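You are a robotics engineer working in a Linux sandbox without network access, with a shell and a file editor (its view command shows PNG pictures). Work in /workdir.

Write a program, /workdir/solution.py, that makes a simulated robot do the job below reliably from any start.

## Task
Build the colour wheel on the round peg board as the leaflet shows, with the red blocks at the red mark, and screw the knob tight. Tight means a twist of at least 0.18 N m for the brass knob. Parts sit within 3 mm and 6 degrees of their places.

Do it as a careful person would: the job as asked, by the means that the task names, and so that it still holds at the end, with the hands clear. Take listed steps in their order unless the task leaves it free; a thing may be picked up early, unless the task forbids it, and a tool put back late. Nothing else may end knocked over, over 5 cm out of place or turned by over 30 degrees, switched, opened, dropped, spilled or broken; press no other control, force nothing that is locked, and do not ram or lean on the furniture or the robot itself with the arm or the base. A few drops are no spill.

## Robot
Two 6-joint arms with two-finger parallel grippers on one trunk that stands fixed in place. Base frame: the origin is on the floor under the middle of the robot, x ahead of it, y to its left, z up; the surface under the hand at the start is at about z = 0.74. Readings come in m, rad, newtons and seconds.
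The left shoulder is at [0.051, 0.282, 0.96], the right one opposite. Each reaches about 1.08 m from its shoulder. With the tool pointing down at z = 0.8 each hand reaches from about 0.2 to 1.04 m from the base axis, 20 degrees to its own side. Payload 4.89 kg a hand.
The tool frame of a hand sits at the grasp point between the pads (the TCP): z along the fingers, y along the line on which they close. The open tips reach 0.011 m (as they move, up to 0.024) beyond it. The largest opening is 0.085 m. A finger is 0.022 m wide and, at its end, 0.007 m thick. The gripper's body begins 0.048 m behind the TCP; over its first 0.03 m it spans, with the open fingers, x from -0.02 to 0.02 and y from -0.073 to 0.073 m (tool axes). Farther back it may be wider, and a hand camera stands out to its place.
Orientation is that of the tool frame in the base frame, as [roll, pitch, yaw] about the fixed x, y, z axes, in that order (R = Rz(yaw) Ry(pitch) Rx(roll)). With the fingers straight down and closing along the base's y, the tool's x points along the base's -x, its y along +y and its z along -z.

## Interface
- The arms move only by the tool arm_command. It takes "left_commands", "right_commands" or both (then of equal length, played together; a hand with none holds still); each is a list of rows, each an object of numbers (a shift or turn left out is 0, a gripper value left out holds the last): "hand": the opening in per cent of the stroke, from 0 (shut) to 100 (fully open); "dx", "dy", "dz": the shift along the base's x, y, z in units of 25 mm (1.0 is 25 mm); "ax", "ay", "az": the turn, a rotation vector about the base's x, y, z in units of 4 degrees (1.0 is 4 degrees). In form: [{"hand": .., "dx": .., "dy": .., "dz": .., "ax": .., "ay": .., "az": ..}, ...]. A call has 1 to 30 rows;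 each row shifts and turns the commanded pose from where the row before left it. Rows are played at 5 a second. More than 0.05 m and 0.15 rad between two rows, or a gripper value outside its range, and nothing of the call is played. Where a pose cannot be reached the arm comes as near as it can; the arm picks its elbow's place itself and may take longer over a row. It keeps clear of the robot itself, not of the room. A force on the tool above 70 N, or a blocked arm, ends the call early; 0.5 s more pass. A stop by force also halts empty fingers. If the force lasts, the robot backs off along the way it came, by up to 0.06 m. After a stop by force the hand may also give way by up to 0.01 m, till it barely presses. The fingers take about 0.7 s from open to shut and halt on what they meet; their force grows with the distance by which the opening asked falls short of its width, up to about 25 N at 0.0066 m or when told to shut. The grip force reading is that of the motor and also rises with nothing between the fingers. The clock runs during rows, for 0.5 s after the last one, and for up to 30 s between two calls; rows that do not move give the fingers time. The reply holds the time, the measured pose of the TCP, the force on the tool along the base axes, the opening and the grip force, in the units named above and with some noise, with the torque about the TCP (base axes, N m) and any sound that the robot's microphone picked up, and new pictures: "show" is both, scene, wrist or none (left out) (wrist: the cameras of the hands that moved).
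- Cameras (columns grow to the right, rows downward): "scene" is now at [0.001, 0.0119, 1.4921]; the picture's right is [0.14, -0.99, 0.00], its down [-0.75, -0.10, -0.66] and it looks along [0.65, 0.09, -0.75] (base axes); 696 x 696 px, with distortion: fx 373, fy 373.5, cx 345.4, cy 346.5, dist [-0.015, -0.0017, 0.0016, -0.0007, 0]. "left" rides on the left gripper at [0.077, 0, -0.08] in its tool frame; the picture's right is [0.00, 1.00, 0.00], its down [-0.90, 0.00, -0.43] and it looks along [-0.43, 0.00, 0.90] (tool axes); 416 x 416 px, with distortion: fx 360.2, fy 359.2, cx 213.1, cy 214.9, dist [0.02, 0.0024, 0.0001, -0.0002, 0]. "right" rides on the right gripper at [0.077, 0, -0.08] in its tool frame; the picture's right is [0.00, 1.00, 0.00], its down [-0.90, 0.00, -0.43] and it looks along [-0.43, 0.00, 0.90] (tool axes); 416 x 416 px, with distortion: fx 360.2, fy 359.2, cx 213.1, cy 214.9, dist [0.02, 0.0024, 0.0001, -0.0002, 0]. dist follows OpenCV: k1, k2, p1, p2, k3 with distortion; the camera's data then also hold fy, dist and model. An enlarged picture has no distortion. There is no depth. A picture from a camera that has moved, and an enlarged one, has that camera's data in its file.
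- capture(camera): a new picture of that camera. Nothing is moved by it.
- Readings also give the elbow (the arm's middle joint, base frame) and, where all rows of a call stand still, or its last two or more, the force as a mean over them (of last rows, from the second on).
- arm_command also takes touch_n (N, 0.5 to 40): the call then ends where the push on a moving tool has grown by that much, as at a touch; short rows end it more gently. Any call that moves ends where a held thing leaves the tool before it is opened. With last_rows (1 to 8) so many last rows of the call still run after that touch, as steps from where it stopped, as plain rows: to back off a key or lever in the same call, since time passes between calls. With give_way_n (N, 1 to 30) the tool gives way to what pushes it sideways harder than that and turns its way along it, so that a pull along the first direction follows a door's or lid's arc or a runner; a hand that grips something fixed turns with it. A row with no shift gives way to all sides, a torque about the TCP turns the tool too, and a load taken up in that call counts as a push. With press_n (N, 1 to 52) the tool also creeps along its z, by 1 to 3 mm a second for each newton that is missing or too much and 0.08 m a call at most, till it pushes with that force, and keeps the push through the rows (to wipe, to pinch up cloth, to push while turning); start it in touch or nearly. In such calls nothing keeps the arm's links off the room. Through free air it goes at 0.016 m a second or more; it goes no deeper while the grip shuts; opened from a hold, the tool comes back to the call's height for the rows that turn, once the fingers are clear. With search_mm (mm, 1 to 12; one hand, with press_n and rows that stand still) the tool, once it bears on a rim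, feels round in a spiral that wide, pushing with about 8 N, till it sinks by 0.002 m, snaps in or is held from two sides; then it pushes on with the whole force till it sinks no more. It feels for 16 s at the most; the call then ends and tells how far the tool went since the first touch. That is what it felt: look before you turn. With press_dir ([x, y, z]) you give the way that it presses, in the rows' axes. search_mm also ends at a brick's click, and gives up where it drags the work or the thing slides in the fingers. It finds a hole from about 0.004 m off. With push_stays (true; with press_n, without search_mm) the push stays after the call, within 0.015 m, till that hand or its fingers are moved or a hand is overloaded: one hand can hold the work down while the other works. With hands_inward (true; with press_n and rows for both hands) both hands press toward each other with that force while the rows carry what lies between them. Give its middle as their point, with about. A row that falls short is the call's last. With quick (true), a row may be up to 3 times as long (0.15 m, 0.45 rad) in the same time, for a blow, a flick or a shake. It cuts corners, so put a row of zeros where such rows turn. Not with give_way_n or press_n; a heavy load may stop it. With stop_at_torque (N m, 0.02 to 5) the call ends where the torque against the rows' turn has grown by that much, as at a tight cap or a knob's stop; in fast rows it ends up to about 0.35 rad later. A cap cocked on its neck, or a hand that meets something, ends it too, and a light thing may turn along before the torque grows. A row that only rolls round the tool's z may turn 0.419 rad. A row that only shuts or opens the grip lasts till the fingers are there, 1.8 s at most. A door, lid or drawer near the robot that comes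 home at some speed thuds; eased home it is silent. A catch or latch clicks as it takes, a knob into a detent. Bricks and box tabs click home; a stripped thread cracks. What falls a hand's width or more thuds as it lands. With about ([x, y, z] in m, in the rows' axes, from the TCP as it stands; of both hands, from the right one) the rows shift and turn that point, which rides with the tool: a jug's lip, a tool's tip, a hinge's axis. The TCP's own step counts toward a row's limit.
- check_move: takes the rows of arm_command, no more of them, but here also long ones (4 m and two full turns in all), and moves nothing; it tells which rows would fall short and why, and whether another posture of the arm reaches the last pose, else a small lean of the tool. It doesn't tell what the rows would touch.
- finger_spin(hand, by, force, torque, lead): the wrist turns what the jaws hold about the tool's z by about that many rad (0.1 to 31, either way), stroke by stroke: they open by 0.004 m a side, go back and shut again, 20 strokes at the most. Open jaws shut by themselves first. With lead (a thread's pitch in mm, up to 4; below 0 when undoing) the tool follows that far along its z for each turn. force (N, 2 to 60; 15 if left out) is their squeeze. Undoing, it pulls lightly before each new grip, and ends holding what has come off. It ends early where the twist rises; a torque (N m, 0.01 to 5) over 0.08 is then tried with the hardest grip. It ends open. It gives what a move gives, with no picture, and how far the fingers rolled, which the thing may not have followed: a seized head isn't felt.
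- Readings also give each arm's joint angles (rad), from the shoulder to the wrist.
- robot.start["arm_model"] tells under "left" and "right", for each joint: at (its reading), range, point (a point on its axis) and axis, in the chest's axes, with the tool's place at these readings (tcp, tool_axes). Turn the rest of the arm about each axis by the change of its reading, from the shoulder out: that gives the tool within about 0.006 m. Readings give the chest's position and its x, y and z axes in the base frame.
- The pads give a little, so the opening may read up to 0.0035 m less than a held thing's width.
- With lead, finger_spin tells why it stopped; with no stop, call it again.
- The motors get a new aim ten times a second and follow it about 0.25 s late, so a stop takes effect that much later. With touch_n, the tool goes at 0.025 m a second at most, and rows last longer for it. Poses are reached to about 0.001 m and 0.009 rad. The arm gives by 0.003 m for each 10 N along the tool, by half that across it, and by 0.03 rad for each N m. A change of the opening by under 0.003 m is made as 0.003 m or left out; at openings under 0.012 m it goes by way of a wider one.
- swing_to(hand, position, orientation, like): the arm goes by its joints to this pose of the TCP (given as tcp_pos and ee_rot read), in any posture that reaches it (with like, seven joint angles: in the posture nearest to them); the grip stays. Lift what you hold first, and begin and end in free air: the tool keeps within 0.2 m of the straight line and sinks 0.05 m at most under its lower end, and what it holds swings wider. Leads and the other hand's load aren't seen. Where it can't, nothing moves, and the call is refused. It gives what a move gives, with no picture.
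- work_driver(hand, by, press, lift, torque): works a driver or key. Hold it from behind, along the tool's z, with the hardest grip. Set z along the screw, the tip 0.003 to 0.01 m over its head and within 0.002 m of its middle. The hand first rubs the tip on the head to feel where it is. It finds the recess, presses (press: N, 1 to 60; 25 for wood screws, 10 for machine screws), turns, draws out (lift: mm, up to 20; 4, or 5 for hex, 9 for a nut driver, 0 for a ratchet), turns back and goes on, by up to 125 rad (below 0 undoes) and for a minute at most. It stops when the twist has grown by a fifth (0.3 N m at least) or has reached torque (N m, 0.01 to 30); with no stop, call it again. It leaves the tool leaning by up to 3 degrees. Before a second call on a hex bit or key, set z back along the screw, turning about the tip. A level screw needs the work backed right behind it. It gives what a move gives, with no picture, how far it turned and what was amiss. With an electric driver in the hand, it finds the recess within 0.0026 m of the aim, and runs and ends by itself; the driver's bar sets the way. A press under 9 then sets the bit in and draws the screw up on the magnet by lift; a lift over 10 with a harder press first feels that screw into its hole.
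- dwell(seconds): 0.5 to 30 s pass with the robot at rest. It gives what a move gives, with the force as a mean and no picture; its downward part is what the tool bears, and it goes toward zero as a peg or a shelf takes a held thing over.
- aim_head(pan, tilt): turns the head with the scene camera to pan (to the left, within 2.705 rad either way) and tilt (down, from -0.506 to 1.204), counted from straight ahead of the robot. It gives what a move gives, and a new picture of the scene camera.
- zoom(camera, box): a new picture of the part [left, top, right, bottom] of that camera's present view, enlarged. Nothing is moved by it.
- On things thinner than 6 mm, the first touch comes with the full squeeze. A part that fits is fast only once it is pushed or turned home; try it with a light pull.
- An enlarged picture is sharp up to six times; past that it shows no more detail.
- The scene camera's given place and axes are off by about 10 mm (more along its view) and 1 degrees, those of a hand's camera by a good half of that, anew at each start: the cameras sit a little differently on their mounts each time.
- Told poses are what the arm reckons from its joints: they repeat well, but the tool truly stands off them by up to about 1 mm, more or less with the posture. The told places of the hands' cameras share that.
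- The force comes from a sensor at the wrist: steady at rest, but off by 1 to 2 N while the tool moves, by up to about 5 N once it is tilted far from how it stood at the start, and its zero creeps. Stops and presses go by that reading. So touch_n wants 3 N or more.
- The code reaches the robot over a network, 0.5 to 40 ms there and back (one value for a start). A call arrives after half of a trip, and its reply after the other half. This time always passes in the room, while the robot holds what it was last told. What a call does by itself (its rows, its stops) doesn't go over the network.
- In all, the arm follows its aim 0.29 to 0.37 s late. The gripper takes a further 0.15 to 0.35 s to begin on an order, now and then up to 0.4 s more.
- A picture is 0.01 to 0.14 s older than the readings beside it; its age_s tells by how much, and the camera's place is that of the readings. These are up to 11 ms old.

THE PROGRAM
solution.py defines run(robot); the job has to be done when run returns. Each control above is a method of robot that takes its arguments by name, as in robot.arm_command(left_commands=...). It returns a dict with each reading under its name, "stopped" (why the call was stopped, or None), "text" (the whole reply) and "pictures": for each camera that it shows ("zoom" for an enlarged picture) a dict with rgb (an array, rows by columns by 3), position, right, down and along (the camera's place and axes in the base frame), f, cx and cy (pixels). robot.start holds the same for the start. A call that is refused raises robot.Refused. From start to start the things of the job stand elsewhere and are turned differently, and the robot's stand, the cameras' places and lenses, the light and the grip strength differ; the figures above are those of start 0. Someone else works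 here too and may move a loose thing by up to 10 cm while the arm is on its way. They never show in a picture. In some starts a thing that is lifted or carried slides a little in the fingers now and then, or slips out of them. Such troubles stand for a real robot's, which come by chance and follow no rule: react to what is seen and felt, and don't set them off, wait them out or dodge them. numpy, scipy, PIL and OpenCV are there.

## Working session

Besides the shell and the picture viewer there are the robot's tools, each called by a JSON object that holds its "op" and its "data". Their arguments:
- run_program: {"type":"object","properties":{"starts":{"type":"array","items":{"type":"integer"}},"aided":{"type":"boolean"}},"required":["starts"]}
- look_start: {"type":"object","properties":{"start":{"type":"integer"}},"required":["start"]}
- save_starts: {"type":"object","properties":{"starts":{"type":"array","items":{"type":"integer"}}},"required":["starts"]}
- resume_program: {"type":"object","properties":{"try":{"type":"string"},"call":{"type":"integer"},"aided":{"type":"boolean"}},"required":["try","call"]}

Start 0 reads:
t: 0.0
left_tcp_pos: [0.5909, 0.2514, 1.1199]
left_ee_rot: [-3.142, 0.0, -3.141]
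left_force: [0.0, 0.0, 0.0]
left_torque: [0.0, 0.0, 0.0]
left_finger_gap: 0.0851
left_gripper_force: 0.0
left_joint angles: [0.065, 0.115, 0.0, 1.506, 1.623, 1.571, 0.065]
left_elbow: [0.109, 0.41, 1.382]
right_tcp_pos: [0.6749, -0.2603, 1.0502]
right_ee_rot: [-3.142, -0.002, -3.142]
right_force: [0.0, 0.0, 0.0]
right_torque: [0.0, 0.0, 0.0]
right_finger_gap: 0.0851
right_gripper_force: 0.0
right_joint angles: [0.042, 0.325, 0.0, 1.426, 1.751, 1.571, 0.042]
right_elbow: [0.1952, -0.4069, 1.3631]
chest position: [0.0, 0.0001, 0.9601]
chest axes: [[1.0, -0.0004, 0.0], [0.0004, 1.0, 0.0], [0.0, 0.0, 1.0]]
head pan, tilt: [0.136, 0.855]
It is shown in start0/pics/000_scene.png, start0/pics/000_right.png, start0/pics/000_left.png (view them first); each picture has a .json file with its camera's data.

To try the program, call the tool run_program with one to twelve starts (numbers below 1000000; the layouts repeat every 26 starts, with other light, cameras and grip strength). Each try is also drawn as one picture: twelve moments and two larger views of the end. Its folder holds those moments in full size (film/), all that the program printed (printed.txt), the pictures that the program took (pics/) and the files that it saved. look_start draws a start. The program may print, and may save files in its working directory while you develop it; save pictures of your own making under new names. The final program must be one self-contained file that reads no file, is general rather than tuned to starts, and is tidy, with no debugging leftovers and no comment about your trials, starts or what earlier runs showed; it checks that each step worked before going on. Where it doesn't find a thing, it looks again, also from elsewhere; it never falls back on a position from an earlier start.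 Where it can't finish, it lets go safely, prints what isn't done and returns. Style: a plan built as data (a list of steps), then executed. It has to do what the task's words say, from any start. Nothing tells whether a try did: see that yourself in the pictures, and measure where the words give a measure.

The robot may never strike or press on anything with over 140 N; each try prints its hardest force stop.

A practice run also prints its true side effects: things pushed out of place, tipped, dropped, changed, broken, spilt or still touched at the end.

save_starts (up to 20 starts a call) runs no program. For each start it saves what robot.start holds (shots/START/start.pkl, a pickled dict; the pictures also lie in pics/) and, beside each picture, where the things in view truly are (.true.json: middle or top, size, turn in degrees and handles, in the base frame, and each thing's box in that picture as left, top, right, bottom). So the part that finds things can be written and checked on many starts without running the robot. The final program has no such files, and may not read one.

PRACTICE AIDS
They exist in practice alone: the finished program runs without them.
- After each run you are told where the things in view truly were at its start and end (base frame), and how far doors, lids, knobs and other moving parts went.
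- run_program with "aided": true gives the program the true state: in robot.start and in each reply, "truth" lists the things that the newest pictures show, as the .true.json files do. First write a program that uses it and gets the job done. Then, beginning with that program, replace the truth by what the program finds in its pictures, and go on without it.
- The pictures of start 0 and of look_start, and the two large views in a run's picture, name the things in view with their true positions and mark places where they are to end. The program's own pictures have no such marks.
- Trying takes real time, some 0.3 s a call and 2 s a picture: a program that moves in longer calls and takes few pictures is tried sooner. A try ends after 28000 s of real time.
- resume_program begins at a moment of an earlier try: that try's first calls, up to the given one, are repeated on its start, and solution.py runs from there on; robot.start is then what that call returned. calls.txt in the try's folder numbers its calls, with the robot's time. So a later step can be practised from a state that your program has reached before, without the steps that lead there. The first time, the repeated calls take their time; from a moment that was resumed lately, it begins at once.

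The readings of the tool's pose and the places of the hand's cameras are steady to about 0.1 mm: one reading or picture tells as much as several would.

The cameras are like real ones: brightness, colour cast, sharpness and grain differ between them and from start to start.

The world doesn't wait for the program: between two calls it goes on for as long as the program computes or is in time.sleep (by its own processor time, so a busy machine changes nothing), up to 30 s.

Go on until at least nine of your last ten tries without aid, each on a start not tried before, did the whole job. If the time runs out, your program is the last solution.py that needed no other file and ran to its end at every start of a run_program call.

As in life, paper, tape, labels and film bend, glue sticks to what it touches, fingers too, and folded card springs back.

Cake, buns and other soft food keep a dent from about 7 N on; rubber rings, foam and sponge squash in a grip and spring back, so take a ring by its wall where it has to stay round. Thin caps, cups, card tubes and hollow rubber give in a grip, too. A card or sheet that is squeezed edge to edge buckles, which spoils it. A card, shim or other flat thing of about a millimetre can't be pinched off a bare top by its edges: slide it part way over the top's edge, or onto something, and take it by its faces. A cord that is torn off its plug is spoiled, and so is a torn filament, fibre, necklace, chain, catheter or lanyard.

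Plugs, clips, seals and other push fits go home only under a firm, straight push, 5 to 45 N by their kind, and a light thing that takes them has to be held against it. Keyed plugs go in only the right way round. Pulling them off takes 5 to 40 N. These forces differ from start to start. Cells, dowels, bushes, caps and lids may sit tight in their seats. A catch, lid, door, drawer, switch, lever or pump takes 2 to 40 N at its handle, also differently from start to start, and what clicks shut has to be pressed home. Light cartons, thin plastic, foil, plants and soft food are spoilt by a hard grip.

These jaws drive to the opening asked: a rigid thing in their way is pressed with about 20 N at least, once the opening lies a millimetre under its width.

```bash
cd /workdir; ls -laR . | head -50; for f in start0/pics/*.json; do echo $f; cat $f; echo; done; nproc; free -g; python3 -V; pip list 2>/dev/null | head -60
```

```text
.:
total 16
drwxr-xr-x  4 agent agent 4096 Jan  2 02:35 .
drwxr-xr-x 22 root  root  4096 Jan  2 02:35 ..
drwxr-xr-x  2 agent agent 4096 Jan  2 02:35 pics
drwxr-xr-x  3 agent agent 4096 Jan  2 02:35 start0

./pics:
total 8
drwxr-xr-x 2 agent agent 4096 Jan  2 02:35 .
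drwxr-xr-x 4 agent agent 4096 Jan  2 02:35 ..

./start0:
total 12
drwxr-xr-x 3 agent agent 4096 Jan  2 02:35 .
drwxr-xr-x 4 agent agent 4096 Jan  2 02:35 ..
drwxr-xr-x 2 agent agent 4096 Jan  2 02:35 pics

./start0/pics:
total 1112
drwxr-xr-x 2 agent agent   4096 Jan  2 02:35 .
drwxr-xr-x 3 agent agent   4096 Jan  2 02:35 ..
-rw-r--r-- 1 agent agent    271 Jan  1  1970 000_left.json
-rw-r--r-- 1 agent agent 275348 Jan  1  1970 000_left.png
-rw-r--r-- 1 agent agent    272 Jan  1  1970 000_right.json
-rw-r--r-- 1 agent agent 252360 Jan  1  1970 000_right.png
-rw-r--r-- 1 agent agent    276 Jan  1  1970 000_scene.json
-rw-r--r-- 1 agent agent 585428 Jan  1  1970 000_scene.png
start0/pics/000_left.json
{"position": [0.5151, 0.2521, 1.1986], "right": [-0.0004, 1.0, 0.0002], "down": [0.9028, 0.0003, 0.4301], "along": [0.4301, 0.0004, -0.9028], "f": 360.2, "cx": 213.1, "cy": 214.9, "fy": 359.2, "dist": [0.02, 0.0024, 0.0001, -0.0002, 0], "model": "radial", "age_s": 0.101}
start0/pics/000_right.json
{"position": [0.5983, -0.2603, 1.1298], "right": [-0.0008, 1.0, -0.0001], "down": [0.9033, 0.0009, 0.4291], "along": [0.4291, 0.0003, -0.9033], "f": 360.2, "cx": 213.1, "cy": 214.9, "fy": 359.2, "dist": [0.02, 0.0024, 0.0001, -0.0002, 0], "model": "radial", "age_s": 0.12}
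start0/pics/000_scene.json
{"position": [0.001, 0.0119, 1.4921], "right": [0.1355, -0.9908, 0.0], "down": [-0.7479, -0.1023, -0.6559], "along": [0.6498, 0.0889, -0.7549], "f": 373.0, "cx": 345.4, "cy": 346.5, "fy": 373.5, "dist": [-0.015, -0.0017, 0.0016, -0.0007, 0], "model": "radial", "age_s": 0.102}
2
               total        used        free      shared  buff/cache   available
Mem:               3           0           3           0           0           3
Swap:              0           0           0
Python 3.13.15
```

View /workdir/start0/pics/000_scene.png

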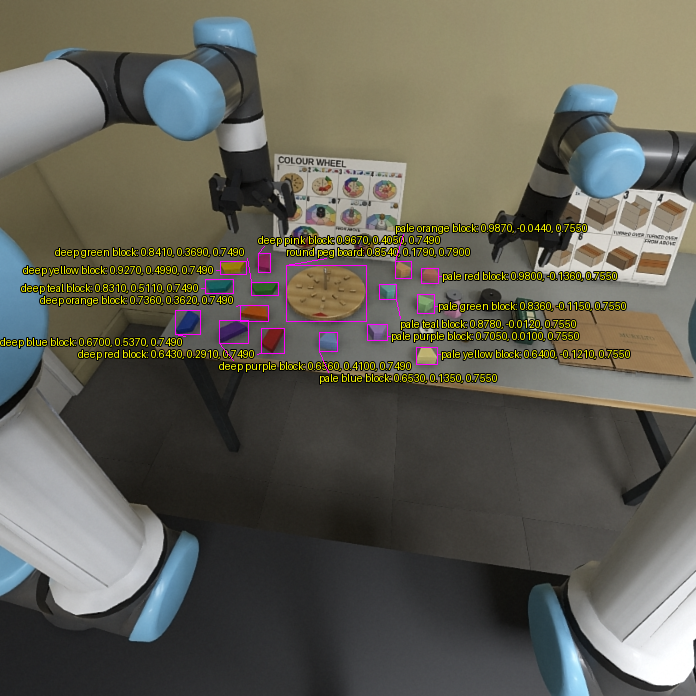

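View /workdir/start0/pics/000_right.png

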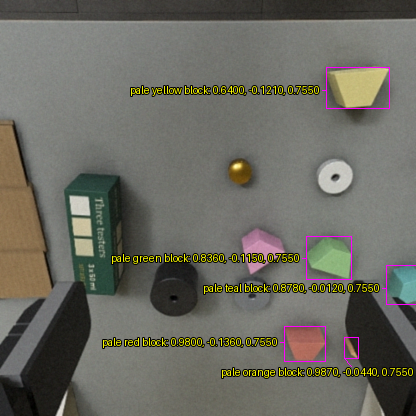

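View /workdir/start0/pics/000_left.png

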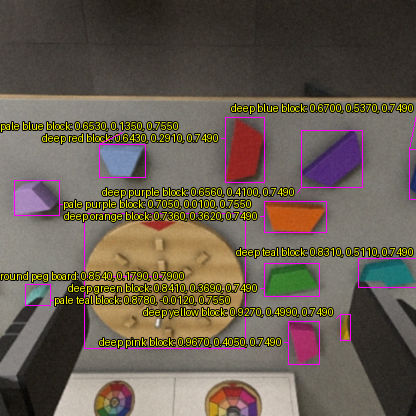

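```bash
cd /workdir; cat > solution.py <<'EOF'
import numpy as np, pickle
from PIL import Image
def run(robot):
    s = robot.start
    print(s.keys())
    for k,v in s.items():
        if k not in ('pictures',): print(k, ':', v)
    print({k:{a:(b if a!='rgb' else b.shape) for a,b in v.items()} for k,v in s['pictures'].items()})
    r = robot.arm_command(left_commands=[{"dy":1.5,"dx":-1.0}]*8, right_commands=[{"dy":-1.5,"dx":-1.0}]*8, show="both")
    print(r['text'])
    r = robot.zoom(camera="scene", box=[265,140,415,290])
    print(r['text'])
    print({k:{a:(b if a!='rgb' else b.shape) for a,b in v.items()} for k,v in r['pictures'].items()})
    r = robot.zoom(camera="scene", box=[270,145,345,220])
    r = robot.zoom(camera="scene", box=[335,145,410,220])
    r = robot.zoom(camera="scene", box=[270,190,345,265])
    r = robot.zoom(camera="scene", box=[335,190,410,265])
    r = robot.zoom(camera="scene", box=[270,235,380,345])
    r = robot.zoom(camera="scene", box=[370,235,520,385])
    r = robot.zoom(camera="scene", box=[160,235,310,385])
EOF
```

```text
(no output)
```

{"op": "run_program", "data": {"starts": [0], "aided": true}}

```text
start 0: the program ran to its end; ended at 3 s after 9 calls; force stops 0; side effects: none; picture: runs/001_start0/film.png
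truly, at the start (base frame, m): round peg board middle [0.854, 0.179, 0.79], turned -88.0 degrees; deep red block middle [0.643, 0.291, 0.749], turned 172.0 degrees; deep orange block middle [0.736, 0.362, 0.749], turned 87.0 degrees; deep yellow block middle [0.927, 0.499, 0.749], turned -74.0 degrees; deep green block middle [0.841, 0.369, 0.749], turned -78.0 degrees; deep teal block middle [0.831, 0.511, 0.749], turned -77.0 degrees; deep blue block middle [0.67, 0.537, 0.749], turned -1.0 degrees; deep purple block middle [0.656, 0.41, 0.749], turned 135.0 degrees; deep pink block middle [0.967, 0.405, 0.749], turned -164.0 degrees; pale red block middle [0.98, -0.136, 0.755], turned 89.0 degrees; pale orange block middle [0.987, -0.044, 0.755], turned -126.0 degrees; pale yellow block middle [0.64, -0.121, 0.755], turned 95.0 degrees; pale green block middle [0.836, -0.115, 0.755], turned -109.0 degrees; pale teal block middle [0.878, -0.012, 0.755], turned -68.0 degrees; pale blue block middle [0.653, 0.135, 0.755], turned 87.0 degrees; pale purple block middle [0.705, 0.01, 0.755], turned -79.0 degrees
truly, at the end (base frame, m): round peg board middle [0.854, 0.179, 0.79], turned -88.0 degrees; deep red block middle [0.643, 0.291, 0.749], turned 172.0 degrees; deep orange block middle [0.736, 0.362, 0.749], turned 87.0 degrees; deep yellow block middle [0.927, 0.499, 0.749], turned -74.0 degrees; deep green block middle [0.841, 0.369, 0.749], turned -78.0 degrees; deep teal block middle [0.831, 0.511, 0.749], turned -77.0 degrees; deep blue block middle [0.67, 0.537, 0.749], turned -1.0 degrees; deep purple block middle [0.656, 0.41, 0.749], turned 135.0 degrees; deep pink block middle [0.967, 0.405, 0.749], turned -164.0 degrees; pale red block middle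 [0.98, -0.136, 0.755], turned 89.0 degrees; pale orange block middle [0.987, -0.044, 0.755], turned -126.0 degrees; pale yellow block middle [0.64, -0.121, 0.755], turned 95.0 degrees; pale green block middle [0.836, -0.115, 0.755], turned -109.0 degrees; pale teal block middle [0.878, -0.012, 0.755], turned -68.0 degrees; pale blue block middle [0.653, 0.135, 0.755], turned 87.0 degrees; pale purple block middle [0.705, 0.01, 0.755], turned -79.0 degrees
-1.0]], 'slides': [False, False, False, False, False, False, False], 'tcp': [0.6749, -0.2601, 0.0901], 'tool_axes': [[-1.0, -0.0003, 0.001], [-0.0003, 1.0, -0.0003], [-0.001, -0.0003, -1.0]]}}
{'scene': {'position': array([1.0000e-03, 1.1900e-02, 1.4921e+00]), 'right': array([ 0.1355, -0.9908,  0.    ]), 'down': array([-0.7479, -0.1023, -0.6559]), 'along': array([ 0.6498,  0.0889, -0.7549]), 'f': 373.0, 'cx': 345.4, 'cy': 346.5, 'fy': 373.5, 'dist': array([-0.015 , -0.0017,  0.0016, -0.0007,  0.    ]), 'model': 'radial', 'age_s': 0.102, 'rgb': (696, 696, 3)}, 'right': {'position': array([ 0.5983, -0.2603,  1.1298]), 'right': array([-8.e-04,  1.e+00, -1.e-04]), 'down': array([9.033e-01, 9.000e-04, 4.291e-01]), 'along': array([ 4.291e-01,  3.000e-04, -9.033e-01]), 'f': 360.2, 'cx': 213.1, 'cy': 214.9, 'fy': 359.2, 'dist': array([ 0.02  ,  0.0024,  0.0001, -0.0002,  0.    ]), 'model': 'radial', 'age_s': 0.12, 'rgb': (416, 416, 3)}, 'left': {'position': array([0.5151, 0.2521, 1.1986]), 'right': array([-4.e-04,  1.e+00,  2.e-04]), 'down': array([9.028e-01, 3.000e-04, 4.301e-01]), 'along': array([ 4.301e-01,  4.000e-04, -9.028e-01]), 'f': 360.2, 'cx': 213.1, 'cy': 214.9, 'fy': 359.2, 'dist': array([ 0.02  ,  0.0024,  0.0001, -0.0002,  0.    ]), 'model': 'radial', 'age_s': 0.101, 'rgb': (416, 416, 3)}}
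t: 2.3
left_tcp_pos: [0.3905, 0.5509, 1.1199]
left_ee_rot: [-3.138, 0.002, 3.142]
left_force: [0.8, 0.0, -0.5]
left_torque: [0.02, 0.11, 0.01]
left_finger_gap: 0.0851
left_gripper_force: 0.1
left_joint angles: [-0.766, -0.393, 0.0, 1.939, 1.546, 1.567, -0.766]
left_elbow: [-0.052, 0.302, 1.353]
right_tcp_pos: [0.4749, -0.5595, 1.0504]
right_ee_rot: [3.138, 0.002, 3.142]
right_force: [0.1, -0.1, 0.4]
right_torque: [0.02, 0.03, 0.02]
right_finger_gap: 0.0851
right_gripper_force: 0.2
right_joint angles: [-0.637, -0.155, 0.0, 1.951, 1.796, 1.567, -0.637]
right_elbow: [0.0109, -0.3749, 1.3799]
left joints allow a turn about the tool's z of: [2.269, -3.665]
right joints allow a turn about the tool's z of: [3.665, -2.269]
chest position: [0.0, 0.0001, 0.9601]
chest axes: [[1.0, 0.0, 0.0], [0.0, 1.0, 0.0], [0.0, 0.0, 1.0]]
head pan, tilt: [0.136, 0.855]
4.59 times; it has an f, cx and cy of its own
{'zoom': {'position': array([1.0000e-03, 1.1900e-02, 1.4921e+00]), 'right': array([ 0.1359, -0.9907,  0.    ]), 'down': array([-0.7478, -0.1026, -0.6559]), 'along': array([ 0.6498,  0.0891, -0.7548]), 'f': 1712.9, 'cx': 372.4, 'cy': 955.1, 'age_s': 0.121, 'rgb': (696, 696, 3)}}
```

{"op": "save_starts", "data": {"starts": [0,1,2,3,4,5,6,7,8,9,10,11]}}

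```text
shots/0: start.pkl, pics/000_scene.true.json, pics/000_right.true.json, pics/000_left.true.json
shots/1: start.pkl, pics/000_scene.true.json, pics/000_right.true.json, pics/000_left.true.json
shots/2: start.pkl, pics/000_scene.true.json, pics/000_right.true.json, pics/000_left.true.json
shots/3: start.pkl, pics/000_scene.true.json, pics/000_right.true.json, pics/000_left.true.json
shots/4: start.pkl, pics/000_scene.true.json, pics/000_right.true.json, pics/000_left.true.json
shots/5: start.pkl, pics/000_scene.true.json, pics/000_right.true.json, pics/000_left.true.json
shots/6: start.pkl, pics/000_scene.true.json, pics/000_right.true.json, pics/000_left.true.json
shots/7: start.pkl, pics/000_scene.true.json, pics/000_right.true.json, pics/000_left.true.json
shots/8: start.pkl, pics/000_scene.true.json, pics/000_right.true.json, pics/000_left.true.json
shots/9: start.pkl, pics/000_scene.true.json, pics/000_right.true.json, pics/000_left.true.json
shots/10: start.pkl, pics/000_scene.true.json, pics/000_right.true.json, pics/000_left.true.json
shots/11: start.pkl, pics/000_scene.true.json, pics/000_right.true.json, pics/000_left.true.json
```

```bash
cd /workdir; ls -R runs/001_start0; cat runs/001_start0/printed.txt | head -c 9000; cat runs/001_start0/calls.txt; cat shots/0/pics/000_scene.true.json | head -c 3000
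```

```text
runs/001_start0:
calls.txt
film
film.png
pics
printed.txt
solution.py

runs/001_start0/film:
00_0s.png
01_0s.png
02_0s.png
03_2s.png
04_2s.png
05_2s.png
06_2s.png
07_2s.png
08_2s.png
09_3s.png
10_3s.png
11_3s.png

runs/001_start0/pics:
000_left.json
000_left.png
000_right.json
000_right.png
000_scene.json
000_scene.png
001_left.json
001_left.png
001_right.json
001_right.png
001_scene.json
001_scene.png
002_zoom.json
002_zoom.png
003_zoom.json
003_zoom.png
004_zoom.json
004_zoom.png
005_zoom.json
005_zoom.png
006_zoom.json
006_zoom.png
007_zoom.json
007_zoom.png
008_zoom.json
008_zoom.png
009_zoom.json
009_zoom.png
dict_keys(['stopped', 'text', 't', 'left_tcp_pos', 'left_ee_rot', 'left_force', 'left_torque', 'left_finger_gap', 'left_gripper_force', 'left_joint angles', 'left_elbow', 'right_tcp_pos', 'right_ee_rot', 'right_force', 'right_torque', 'right_finger_gap', 'right_gripper_force', 'right_joint angles', 'right_elbow', 'chest position', 'chest axes', 'head pan, tilt', 'truth', 'pictures', 'arm_model'])
stopped : None
text : t: 0.0
left_tcp_pos: [0.5909, 0.2514, 1.1199]
left_ee_rot: [-3.142, 0.0, -3.141]
left_force: [0.0, 0.0, 0.0]
left_torque: [0.0, 0.0, 0.0]
left_finger_gap: 0.0851
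left_gripper_force: 0.0
left_joint angles: [0.065, 0.115, 0.0, 1.506, 1.623, 1.571, 0.065]
left_elbow: [0.109, 0.41, 1.382]
right_tcp_pos: [0.6749, -0.2603, 1.0502]
right_ee_rot: [-3.142, -0.002, -3.142]
right_force: [0.0, 0.0, 0.0]
right_torque: [0.0, 0.0, 0.0]
right_finger_gap: 0.0851
right_gripper_force: 0.0
right_joint angles: [0.042, 0.325, 0.0, 1.426, 1.751, 1.571, 0.042]
right_elbow: [0.1952, -0.4069, 1.3631]
chest position: [0.0, 0.0001, 0.9601]
chest axes: [[1.0, -0.0004, 0.0], [0.0004, 1.0, 0.0], [0.0, 0.0, 1.0]]
head pan, tilt: [0.136, 0.855]
t : 0.0
left_tcp_pos : [0.5909, 0.2514, 1.1199]
left_ee_rot : [-3.142, 0.0, -3.141]
left_force : [0.0, 0.0, 0.0]
left_torque : [0.0, 0.0, 0.0]
left_finger_gap : 0.0851
left_gripper_force : 0.0
left_joint angles : [0.065, 0.115, 0.0, 1.506, 1.623, 1.571, 0.065]
left_elbow : [0.109, 0.41, 1.382]
right_tcp_pos : [0.6749, -0.2603, 1.0502]
right_ee_rot : [-3.142, -0.002, -3.142]
right_force : [0.0, 0.0, 0.0]
right_torque : [0.0, 0.0, 0.0]
right_finger_gap : 0.0851
right_gripper_force : 0.0
right_joint angles : [0.042, 0.325, 0.0, 1.426, 1.751, 1.571, 0.042]
right_elbow : [0.1952, -0.4069, 1.3631]
chest position : [0.0, 0.0001, 0.9601]
chest axes : [[1.0, -0.0004, 0.0], [0.0004, 1.0, 0.0], [0.0, 0.0, 1.0]]
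head pan, tilt : [0.136, 0.855]
truth : [{'name': 'round peg board', 'centre': [0.854, 0.179, 0.79], 'size': [0.24, 0.24, 0.1], 'yaw': -88.0, 'tilt': 0, 'foot_top_z': [0.74, 0.84]}, {'name': 'deep red block', 'centre': [0.643, 0.291, 0.749], 'size': [0.082, 0.036, 0.018], 'yaw': 172.0, 'tilt': 0, 'foot_top_z': [0.74, 0.758]}, {'name': 'deep orange block', 'centre': [0.736, 0.362, 0.749], 'size': [0.082, 0.036, 0.018], 'yaw': 87.0, 'tilt': 0, 'foot_top_z': [0.74, 0.758]}, {'name': 'deep yellow block', 'centre': [0.927, 0.499, 0.749], 'size': [0.082, 0.036, 0.018], 'yaw': -74.0, 'tilt': 0, 'foot_top_z': [0.74, 0.758]}, {'name': 'deep green block', 'centre': [0.841, 0.369, 0.749], 'size': [0.082, 0.036, 0.018], 'yaw': -78.0, 'tilt': 0, 'foot_top_z': [0.74, 0.758]}, {'name': 'deep teal block', 'centre': [0.831, 0.511, 0.749], 'size': [0.082, 0.036, 0.018], 'yaw': -77.0, 'tilt': 0, 'foot_top_z': [0.74, 0.758]}, {'name': 'deep blue block', 'centre': [0.67, 0.537, 0.749], 'size': [0.082, 0.036, 0.018], 'yaw': -1.0, 'tilt': 0, 'foot_top_z': [0.74, 0.758]}, {'name': 'deep purple block', 'centre': [0.656, 0.41, 0.749], 'size': [0.082, 0.036, 0.018], 'yaw': 135.0, 'tilt': 0, 'foot_top_z': [0.74, 0.758]}, {'name': 'deep pink block', 'centre': [0.967, 0.405, 0.749], 'size': [0.082, 0.036, 0.018], 'yaw': -164.0, 'tilt': 0, 'foot_top_z': [0.74, 0.758]}, {'name': 'pale red block', 'centre': [0.98, -0.136, 0.755], 'size': [0.05, 0.032, 0.031], 'yaw': 89.0, 'tilt': 0, 'foot_top_z': [0.74, 0.771]}, {'name': 'pale orange block', 'centre': [0.987, -0.044, 0.755], 'size': [0.05, 0.032, 0.031], 'yaw': -126.0, 'tilt': 0, 'foot_top_z': [0.74, 0.771]}, {'name': 'pale yellow block', 'centre': [0.64, -0.121, 0.755], 'size': [0.05, 0.032, 0.031], 'yaw': 95.0, 'tilt': 0, 'foot_top_z': [0.74, 0.771]},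 {'name': 'pale green block', 'centre': [0.836, -0.115, 0.755], 'size': [0.05, 0.032, 0.031], 'yaw': -109.0, 'tilt': 0, 'foot_top_z': [0.74, 0.771]}, {'name': 'pale teal block', 'centre': [0.878, -0.012, 0.755], 'size': [0.05, 0.032, 0.031], 'yaw': -68.0, 'tilt': 0, 'foot_top_z': [0.74, 0.771]}, {'name': 'pale blue block', 'centre': [0.653, 0.135, 0.755], 'size': [0.05, 0.032, 0.031], 'yaw': 87.0, 'tilt': 0, 'foot_top_z': [0.74, 0.771]}, {'name': 'pale purple block', 'centre': [0.705, 0.01, 0.755], 'size': [0.05, 0.032, 0.031], 'yaw': -79.0, 'tilt': 0, 'foot_top_z': [0.74, 0.771]}]
arm_model : {'left': {'at': [0.06423, 0.11589, 0.0, 1.50674, 1.62281, 1.5708, 0.06458], 'range': [[-2.96706, 2.96706], [-1.65806, 1.95477], [0.0, 0.0], [0.03491, 2.86234], [-1.15192, 4.76475], [-2.96706, 2.96706], [-3.05433, 3.05433]], 'point': [[0.06, 0.42, 0.0], [0.0511, 0.2823, 0.0], [0.0511, 0.2823, 0.0], [0.1086, 0.4099, 0.4221], [0.4993, 0.3847, 0.4018], [0.4911, 0.258, 0.4018], [0.5909, 0.2515, 0.3018]], 'axis': [[0.0, 0.0, -1.0], [0.0642, 0.9979, 0.0], [0.0, 0.0, 0.0], [0.0642, 0.9979, 0.0], [-0.0642, -0.9979, 0.0], [0.9979, -0.0642, 0.0001], [-0.0001, 0.0, 1.0]], 'slides': [False, False, False, False, False, False, False], 'tcp': [0.5909, 0.2516, 0.1597], 'tool_axes': [[-1.0, -0.0002, -0.0001], [-0.0002, 1.0, 0.0], [0.0001, 0.0, -1.0]]}, 'right': {'at': [0.04206, 0.32498, 0.0, 1.42663, 1.75074, 1.57097, 0.04171], 'range': [[-2.96706, 2.96706], [-1.65806, 1.95477], [0.0, 0.0], [0.03491, 2.86234], [-1.15192, 4.76475], [-2.96706, 2.96706], [-3.05433, 3.05433]], 'point': [[0.06, -0.42, 0.0], [0.0542, -0.2821, 0.0], [0.0542, -0.2821, 0.0], [0.1953, -0.4073, 0.4027], [0.5806, -0.3911, 0.3322], [0.5752, -0.2642, 0.3322], [0.6751, -0.2601, 0.2321]], 'axis': [[0.0, 0.0, 1.0], [-0.042, 0.9991,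 0.0], [0.0, 0.0, 0.0], [-0.042, 0.9991, 0.0], [0.042, -0.9991, 0.0], [-0.9991, -0.042, 0.001], [-0.001, -0.0003, -1.0]], 'slides': [False, False, False, False, False, False, False], 'tcp': [0.6749, -0.2601, 0.0901], 'tool_axes': [[-1.0, -0.0003, 0.001], [-0.0003, 1.0, -0.0003], [-0.001, -0.0003, -1.0]]}}
{'scene': {'position': array([1.0000e-03, 1.1900e-02, 1.4921e+00]), 'right': array([ 0.1355, -0.9908,  0.    ]), 'down': array([-0.7479, -0.1023, -0.6559]), 'along': array([ 0.6498,  0.0889, -0.7549]), 'f': 373.0, 'cx': 345.4, 'cy': 346.5, 'fy': 373.5, 'dist': array([-0.015 , -0.0017,  0.0016, -0.0007,  0.    ]), 'model': 'radial', 'age_s': 0.102, 'rgb': (696, 696, 3)}, 'right': {'position': array([ 0.5983, -0.2603,  1.1298]), 'right': array([-8.e-04,  1.e+00, -1.e-04]), 'down': array([9.033e-01, 9.000e-04, 4.291e-01]), 'along': array([ 4.291e-01,  3.000e-04, -9.033e-01]), 'f': 360.2, 'cx': 213.1, 'cy': 214.9, 'fy': 359.2, 'dist': array([ 0.02  ,  0.0024,  0.0001, -0.0002,  0.    ]), 'model': 'radial', 'age_s': 0.12, 'rgb': (416, 416, 3)}, 'left': {'position': array([0.5151, 0.2521, 1.1986]), 'right': array([-4.e-04,  1.e+00,  2.e-04]), 'down': array([9.028e-01, 3.000e-04, 4.301e-01]), 'along': array([ 4.301e-01,  4.000e-04, -9.028e-01]), 'f': 360.2, 'cx': 213.1, 'cy': 214.9, 'fy': 359.2, 'dist': array([ 0.02  ,  0.0024,  0.0001, -0.0002,  0.    ]), 'model': 'radial', 'age_s': 0.101, 'rgb': (416, 416, 3)}}
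t: 2.3
left_tcp_pos: [0.3905, 0.5509, 1.1199]
left_ee_rot: [-3.138, 0.002, 3.142]
left_force: [0.8, 0.0, -0.5]
left_torque: [0.02, 0.11, 0.01]
left_finger_gap: 0.0851
left_gripper_force: 0.1
left_joint angles: [-0.766, -0.393, 0.0, 1.939, 1.546, 1.567, -0.766]
left_elbow: [-0.052, 0.302, 1.353]
right_tcp_pos: [0.4749, -0.5595, 1.0504]
right_ee_rot: [3.138, 0.002, 3.142]
right_force: [0.1, -0.1, 0.4]
right_torque: [0.02, 0.03, 0.02]
right_finger_gap: 0.0851
right_gripper_force: 0.2
right_joint angles: [-0.637, -0.155, 0.0, 1.951, 1.796, 1.567, -0.637]
right_elbow: [0.0109, -0.3749, 1.3799]
left joints allow a turn about the tool's z of: [2.269, -3.665]
right joints allow a turn about the tool's z of: [3.665, -2.269]
chest position: [0.0, 0.0001, 0.9601]
chest axes: [[1.0, 0.0, 0.0], [0.0, 1.0, 0.0], [0.0, 0.0, 1.0]]
head pan, tilt: [0.136, 0.855]
4.59 times; it has an f, cx and cy of its own
{'zoom': {'position': array([1.0000e-03, 1.1900e-02, 1.4921e+00]), 'right': array([ 0.1359, -0.9907,  0.    ]), 'down': array([-0.7478, -0.1026, -0.6559]), 'along': array([ 0.6498,  0.0891, -0.7548]), 'f': 1712.9, 'cx': 372.4, 'cy': 955.1, 'age_s': 0.121, 'rgb': (696, 696, 3)}}
1 2.3 s arm_command
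2 2.4 s zoom
3 2.4 s zoom
4 2.4 s zoom
5 2.5 s zoom
6 2.5 s zoom
7 2.5 s zoom
8 2.6 s zoom
9 2.6 s zoom
{"time_s": 0.0, "things": [{"name": "round peg board", "centre": [0.854, 0.179, 0.79], "size": [0.24, 0.24, 0.1], "yaw": -88.0, "tilt": 0, "foot_top_z": [0.74, 0.84], "box": [286, 265, 366, 321]}, {"name": "deep red block", "centre": [0.643, 0.291, 0.749], "size": [0.082, 0.036, 0.018], "yaw": 172.0, "tilt": 0, "foot_top_z": [0.74, 0.758], "box": [261, 328, 284, 353]}, {"name": "deep orange block", "centre": [0.736, 0.362, 0.749], "size": [0.082, 0.036, 0.018], "yaw": 87.0, "tilt": 0, "foot_top_z": [0.74, 0.758], "box": [240, 305, 268, 321]}, {"name": "deep yellow block", "centre": [0.927, 0.499, 0.749], "size": [0.082, 0.036, 0.018], "yaw": -74.0, "tilt": 0, "foot_top_z": [0.74, 0.758], "box": [220, 261, 246, 274]}, {"name": "deep green block", "centre": [0.841, 0.369, 0.749], "size": [0.082, 0.036, 0.018], "yaw": -78.0, "tilt": 0, "foot_top_z": [0.74, 0.758], "box": [251, 282, 278, 295]}, {"name": "deep teal block", "centre": [0.831, 0.511, 0.749], "size": [0.082, 0.036, 0.018], "yaw": -77.0, "tilt": 0, "foot_top_z": [0.74, 0.758], "box": [205, 279, 233, 293]}, {"name": "deep blue block", "centre": [0.67, 0.537, 0.749], "size": [0.082, 0.036, 0.018], "yaw": -1.0, "tilt": 0, "foot_top_z": [0.74, 0.758], "box": [175, 310, 200, 334]}, {"name": "deep purple block", "centre": [0.656, 0.41, 0.749], "size": [0.082, 0.036, 0.018], "yaw": 135.0, "tilt": 0, "foot_top_z": [0.74, 0.758], "box": [219, 320, 248, 343]}, {"name": "deep pink block", "centre": [0.967, 0.405, 0.749], "size": [0.082, 0.036, 0.018], "yaw": -164.0, "tilt": 0, "foot_top_z": [0.74, 0.758], "box": [258, 253, 270, 272]}, {"name": "pale red block", "centre": [0.98, -0.136, 0.755], "size": [0.05, 0.032, 0.031],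 "yaw": 89.0, "tilt": 0, "foot_top_z": [0.74, 0.771], "box": [421, 268, 438, 283]}, {"name": "pale orange block", "centre": [0.987, -0.044, 0.755], "size": [0.05, 0.032, 0.031], "yaw": -126.0, "tilt": 0, "foot_top_z": [0.74, 0.771], "box": [395, 261, 411, 278]}, {"name": "pale yellow block", "centre": [0.64, -0.121, 0.755], "size": [0.05, 0.032, 0.031], "yaw": 95.0, "tilt": 0, "foot_top_z": [0.74, 0.771], "box": [416, 347, 437, 364]}, {"name": "pale green block", "centre": [0.836, -0.115, 0.755], "size": [0.05, 0.032, 0.031], "yaw": -109.0, "tilt": 0, "foot_top_z": [0.74, 0.771], "box": [417, 294, 434, 313]}, {"name": "pale teal block", "centre": [0.878, -0.012, 0.755], "size": [0.05, 0.032, 0.031], "yaw": -68.0, "tilt": 0, "foot_top_z": [0.74, 0.771], "box": [379, 284, 396, 299]}, {"name": "pale blue block", "centre": [0.653, 0.135, 0.755], "size": [0.05, 0.032, 0.031], "yaw": 87.0, "tilt": 0, "foot_top_z": [0.74, 0.771], "box": [319, 332, 337, 351]}, {"name": "pale purple block", "centre": [0.705, 0.01, 0.755], "size": [0.05, 0.032, 0.031], "yaw": -79.0, "tilt": 0, "foot_top_z": [0.74, 0.771], "box": [367, 324, 387, 340]}]}
```

View /workdir/runs/001_start0/film.png

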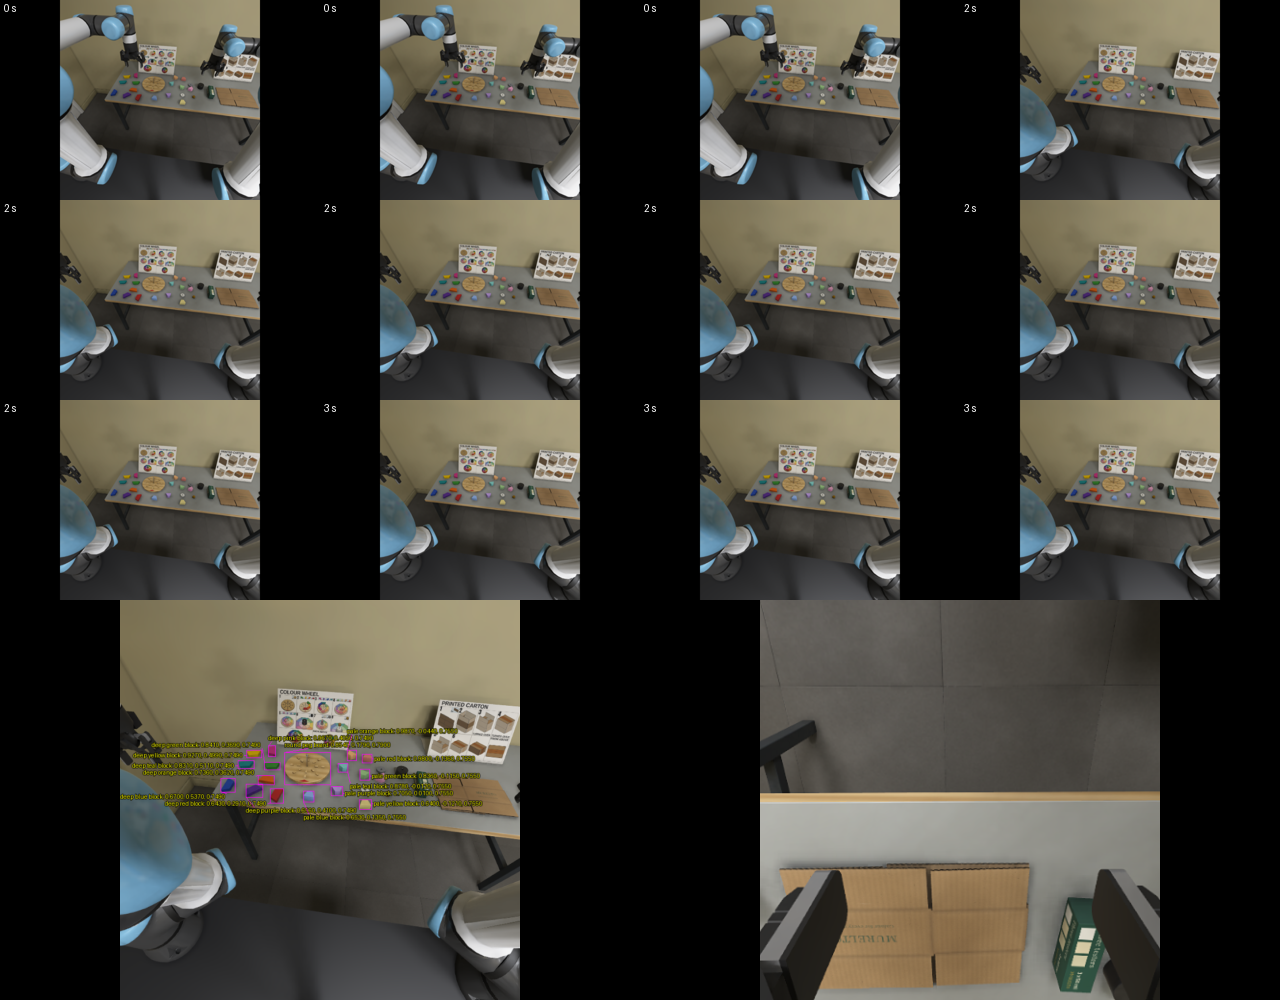

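View /workdir/runs/001_start0/pics/002_zoom.png

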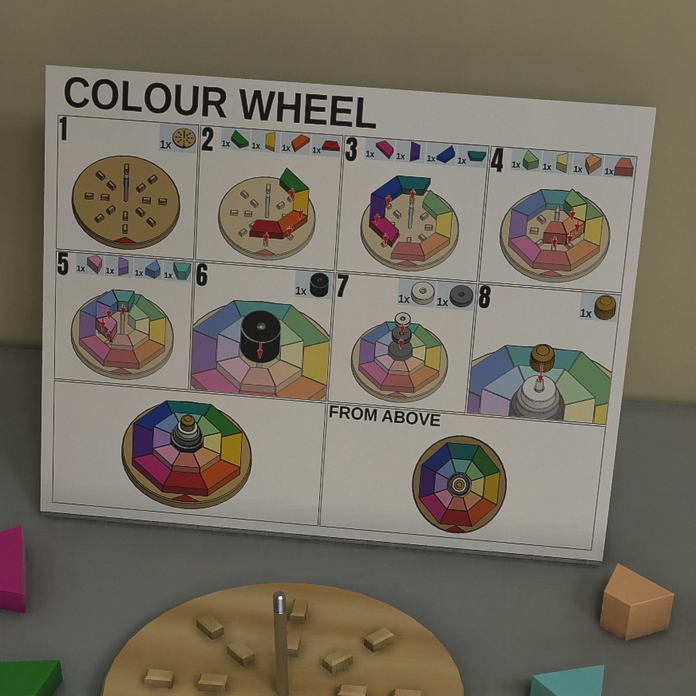

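View /workdir/runs/001_start0/pics/007_zoom.png

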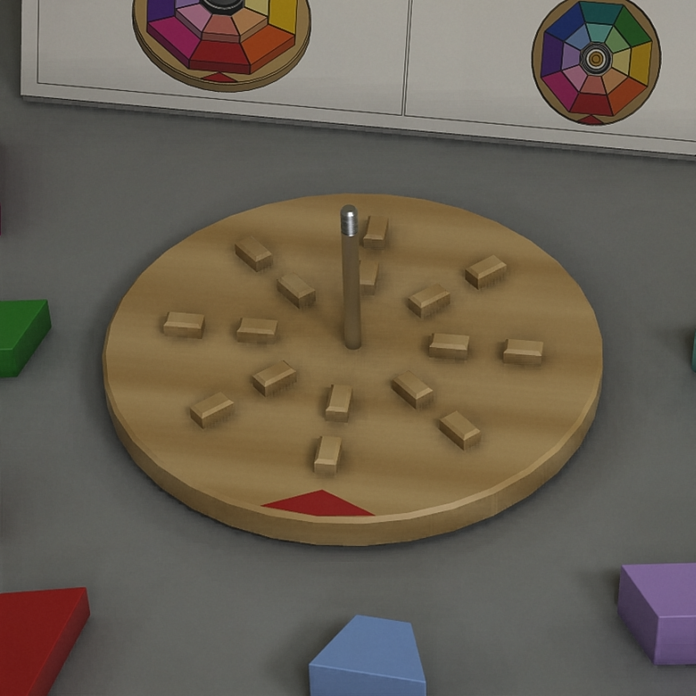

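View /workdir/runs/001_start0/pics/008_zoom.png

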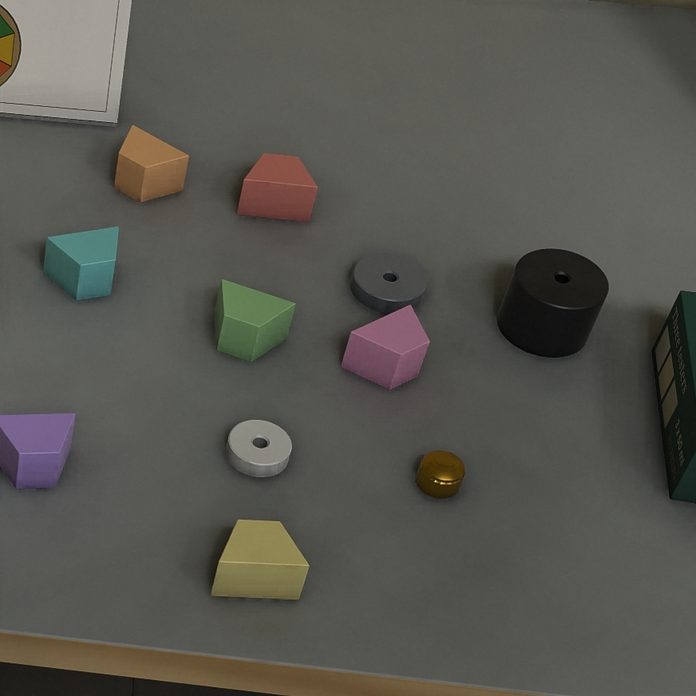

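View /workdir/runs/001_start0/pics/009_zoom.png

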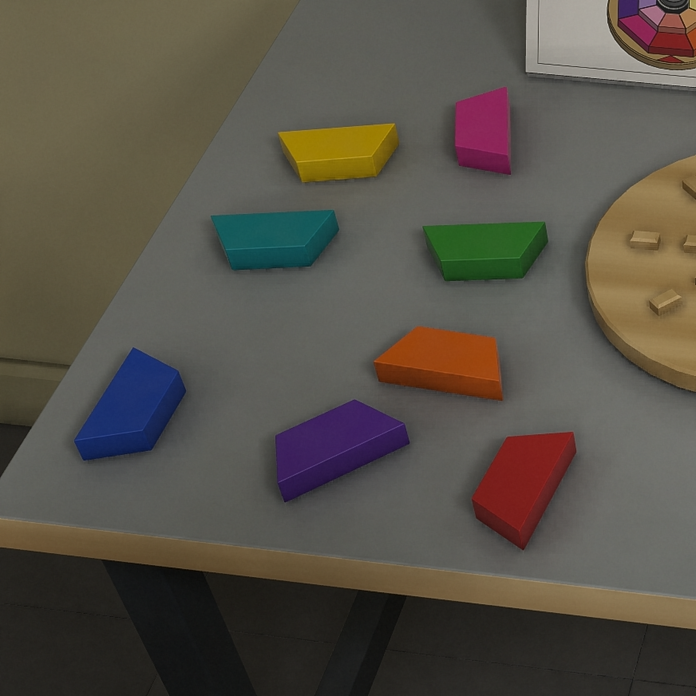

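```bash
cd /workdir; python3 -c "
from PIL import Image
ims=[Image.open(f'runs/001_start0/pics/00{i}_zoom.png') for i in (3,4,5,6)]
W=Image.new('RGB',(1392,1392))
for i,im in enumerate(ims): W.paste(im,((i%2)*696,(i//2)*696))
W.save('pics/leaf.png')
import pickle
W=Image.new('RGB',(3*600,4*330))
for i in range(12):
    s=pickle.load(open(f'shots/{i}/start.pkl','rb'))
    im=Image.fromarray(s['pictures']['scene']['rgb'])
    W.paste(im.crop((48,120,648,450)),((i%3)*600,(i//3)*330))
    print(i,s['left_tcp_pos'],s['right_tcp_pos'],s['head pan, tilt'],s['chest position'],s['pictures']['scene']['position'],s['pictures']['scene']['f'],s['pictures']['left']['f'], s['left_ee_rot'])
W.save('pics/starts.png')
"

```

```text
0 [0.5909, 0.2514, 1.1199] [0.6749, -0.2603, 1.0502] [0.136, 0.855] [0.0, 0.0001, 0.9601] [1.0000e-03 1.1900e-02 1.4921e+00] 373.0 360.2 [-3.142, 0.0, -3.141]
1 [0.5087, 0.2362, 1.0733] [0.5734, -0.2178, 1.0827] [0.173, 0.599] [-0.0001, -0.0001, 0.9598] [0.0134 0.0173 1.5164] 354.4 360.2 [-3.142, 0.0, 3.142]
2 [0.6031, 0.1595, 1.0836] [0.5208, -0.2076, 1.0688] [-0.091, 0.843] [-0.0002, -0.0002, 0.96] [ 0.0023 -0.008   1.4932] 375.3 360.2 [3.142, 0.0, 3.141]
3 [0.6203, 0.2707, 1.113] [0.5294, -0.1847, 1.063] [0.152, 0.759] [0.0, 0.0, 0.96] [0.0064 0.014  1.5008] 299.1 360.2 [-3.142, 0.0, 3.142]
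4 [0.5285, 0.187, 1.1085] [0.6405, -0.2707, 1.0556] [0.07, 0.824] [-0.0001, -0.0001, 0.9599] [0.0036 0.0063 1.4949] 358.7 360.2 [3.142, 0.0, -3.142]
5 [0.6845, 0.2715, 1.0121] [0.5613, -0.3074, 1.0363] [0.028, 0.658] [-0.0001, 0.0, 0.9599] [0.0124 0.0027 1.5104] 301.4 360.2 [3.141, 0.0, 3.142]
6 [0.5321, 0.176, 1.1031] [0.5226, -0.2033, 1.0842] [-0.077, 0.817] [-0.0, 0.0001, 0.9598] [ 0.0039 -0.0068  1.4954] 317.2 360.2 [3.141, -0.002, 3.141]
7 [0.5101, 0.2308, 1.0821] [0.6488, -0.231, 1.0627] [0.101, 0.609] [0.0001, 0.0001, 0.96] [0.014  0.0102 1.5154] 379.7 360.2 [-3.141, 0.002, 3.14]
8 [0.5426, 0.2876, 1.0898] [0.5755, -0.1693, 1.0756] [0.093, 0.836] [-0.0, -0.0002, 0.96] [0.0026 0.0082 1.4937] 309.5 360.2 [-3.141, 0.0, 3.141]
9 [0.6034, 0.3835, 1.0281] [0.5462, -0.1251, 1.0805] [0.162, 0.843] [0.0, -0.0, 0.9599] [1.4000e-03 1.4300e-02 1.4932e+00] 321.1 360.2 [3.141, 0.002, 3.14]
10 [0.6069, 0.2571, 1.043] [0.5411, -0.1452, 1.0963] [0.148, 0.777] [-0.0002, 0.0001, 0.9601] [0.0055 0.0137 1.4991] 299.4 360.2 [3.142, 0.0, 3.14]
11 [0.4873, 0.2772, 1.1121] [0.5924, -0.1421, 1.0228] [-0.009, 0.899] [-0.0, 0.0, 0.9601] [-1.0000e-03 -8.0000e-04  1.4882e+00] 342.8 360.2 [-3.142, 0.0, 3.141]
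```

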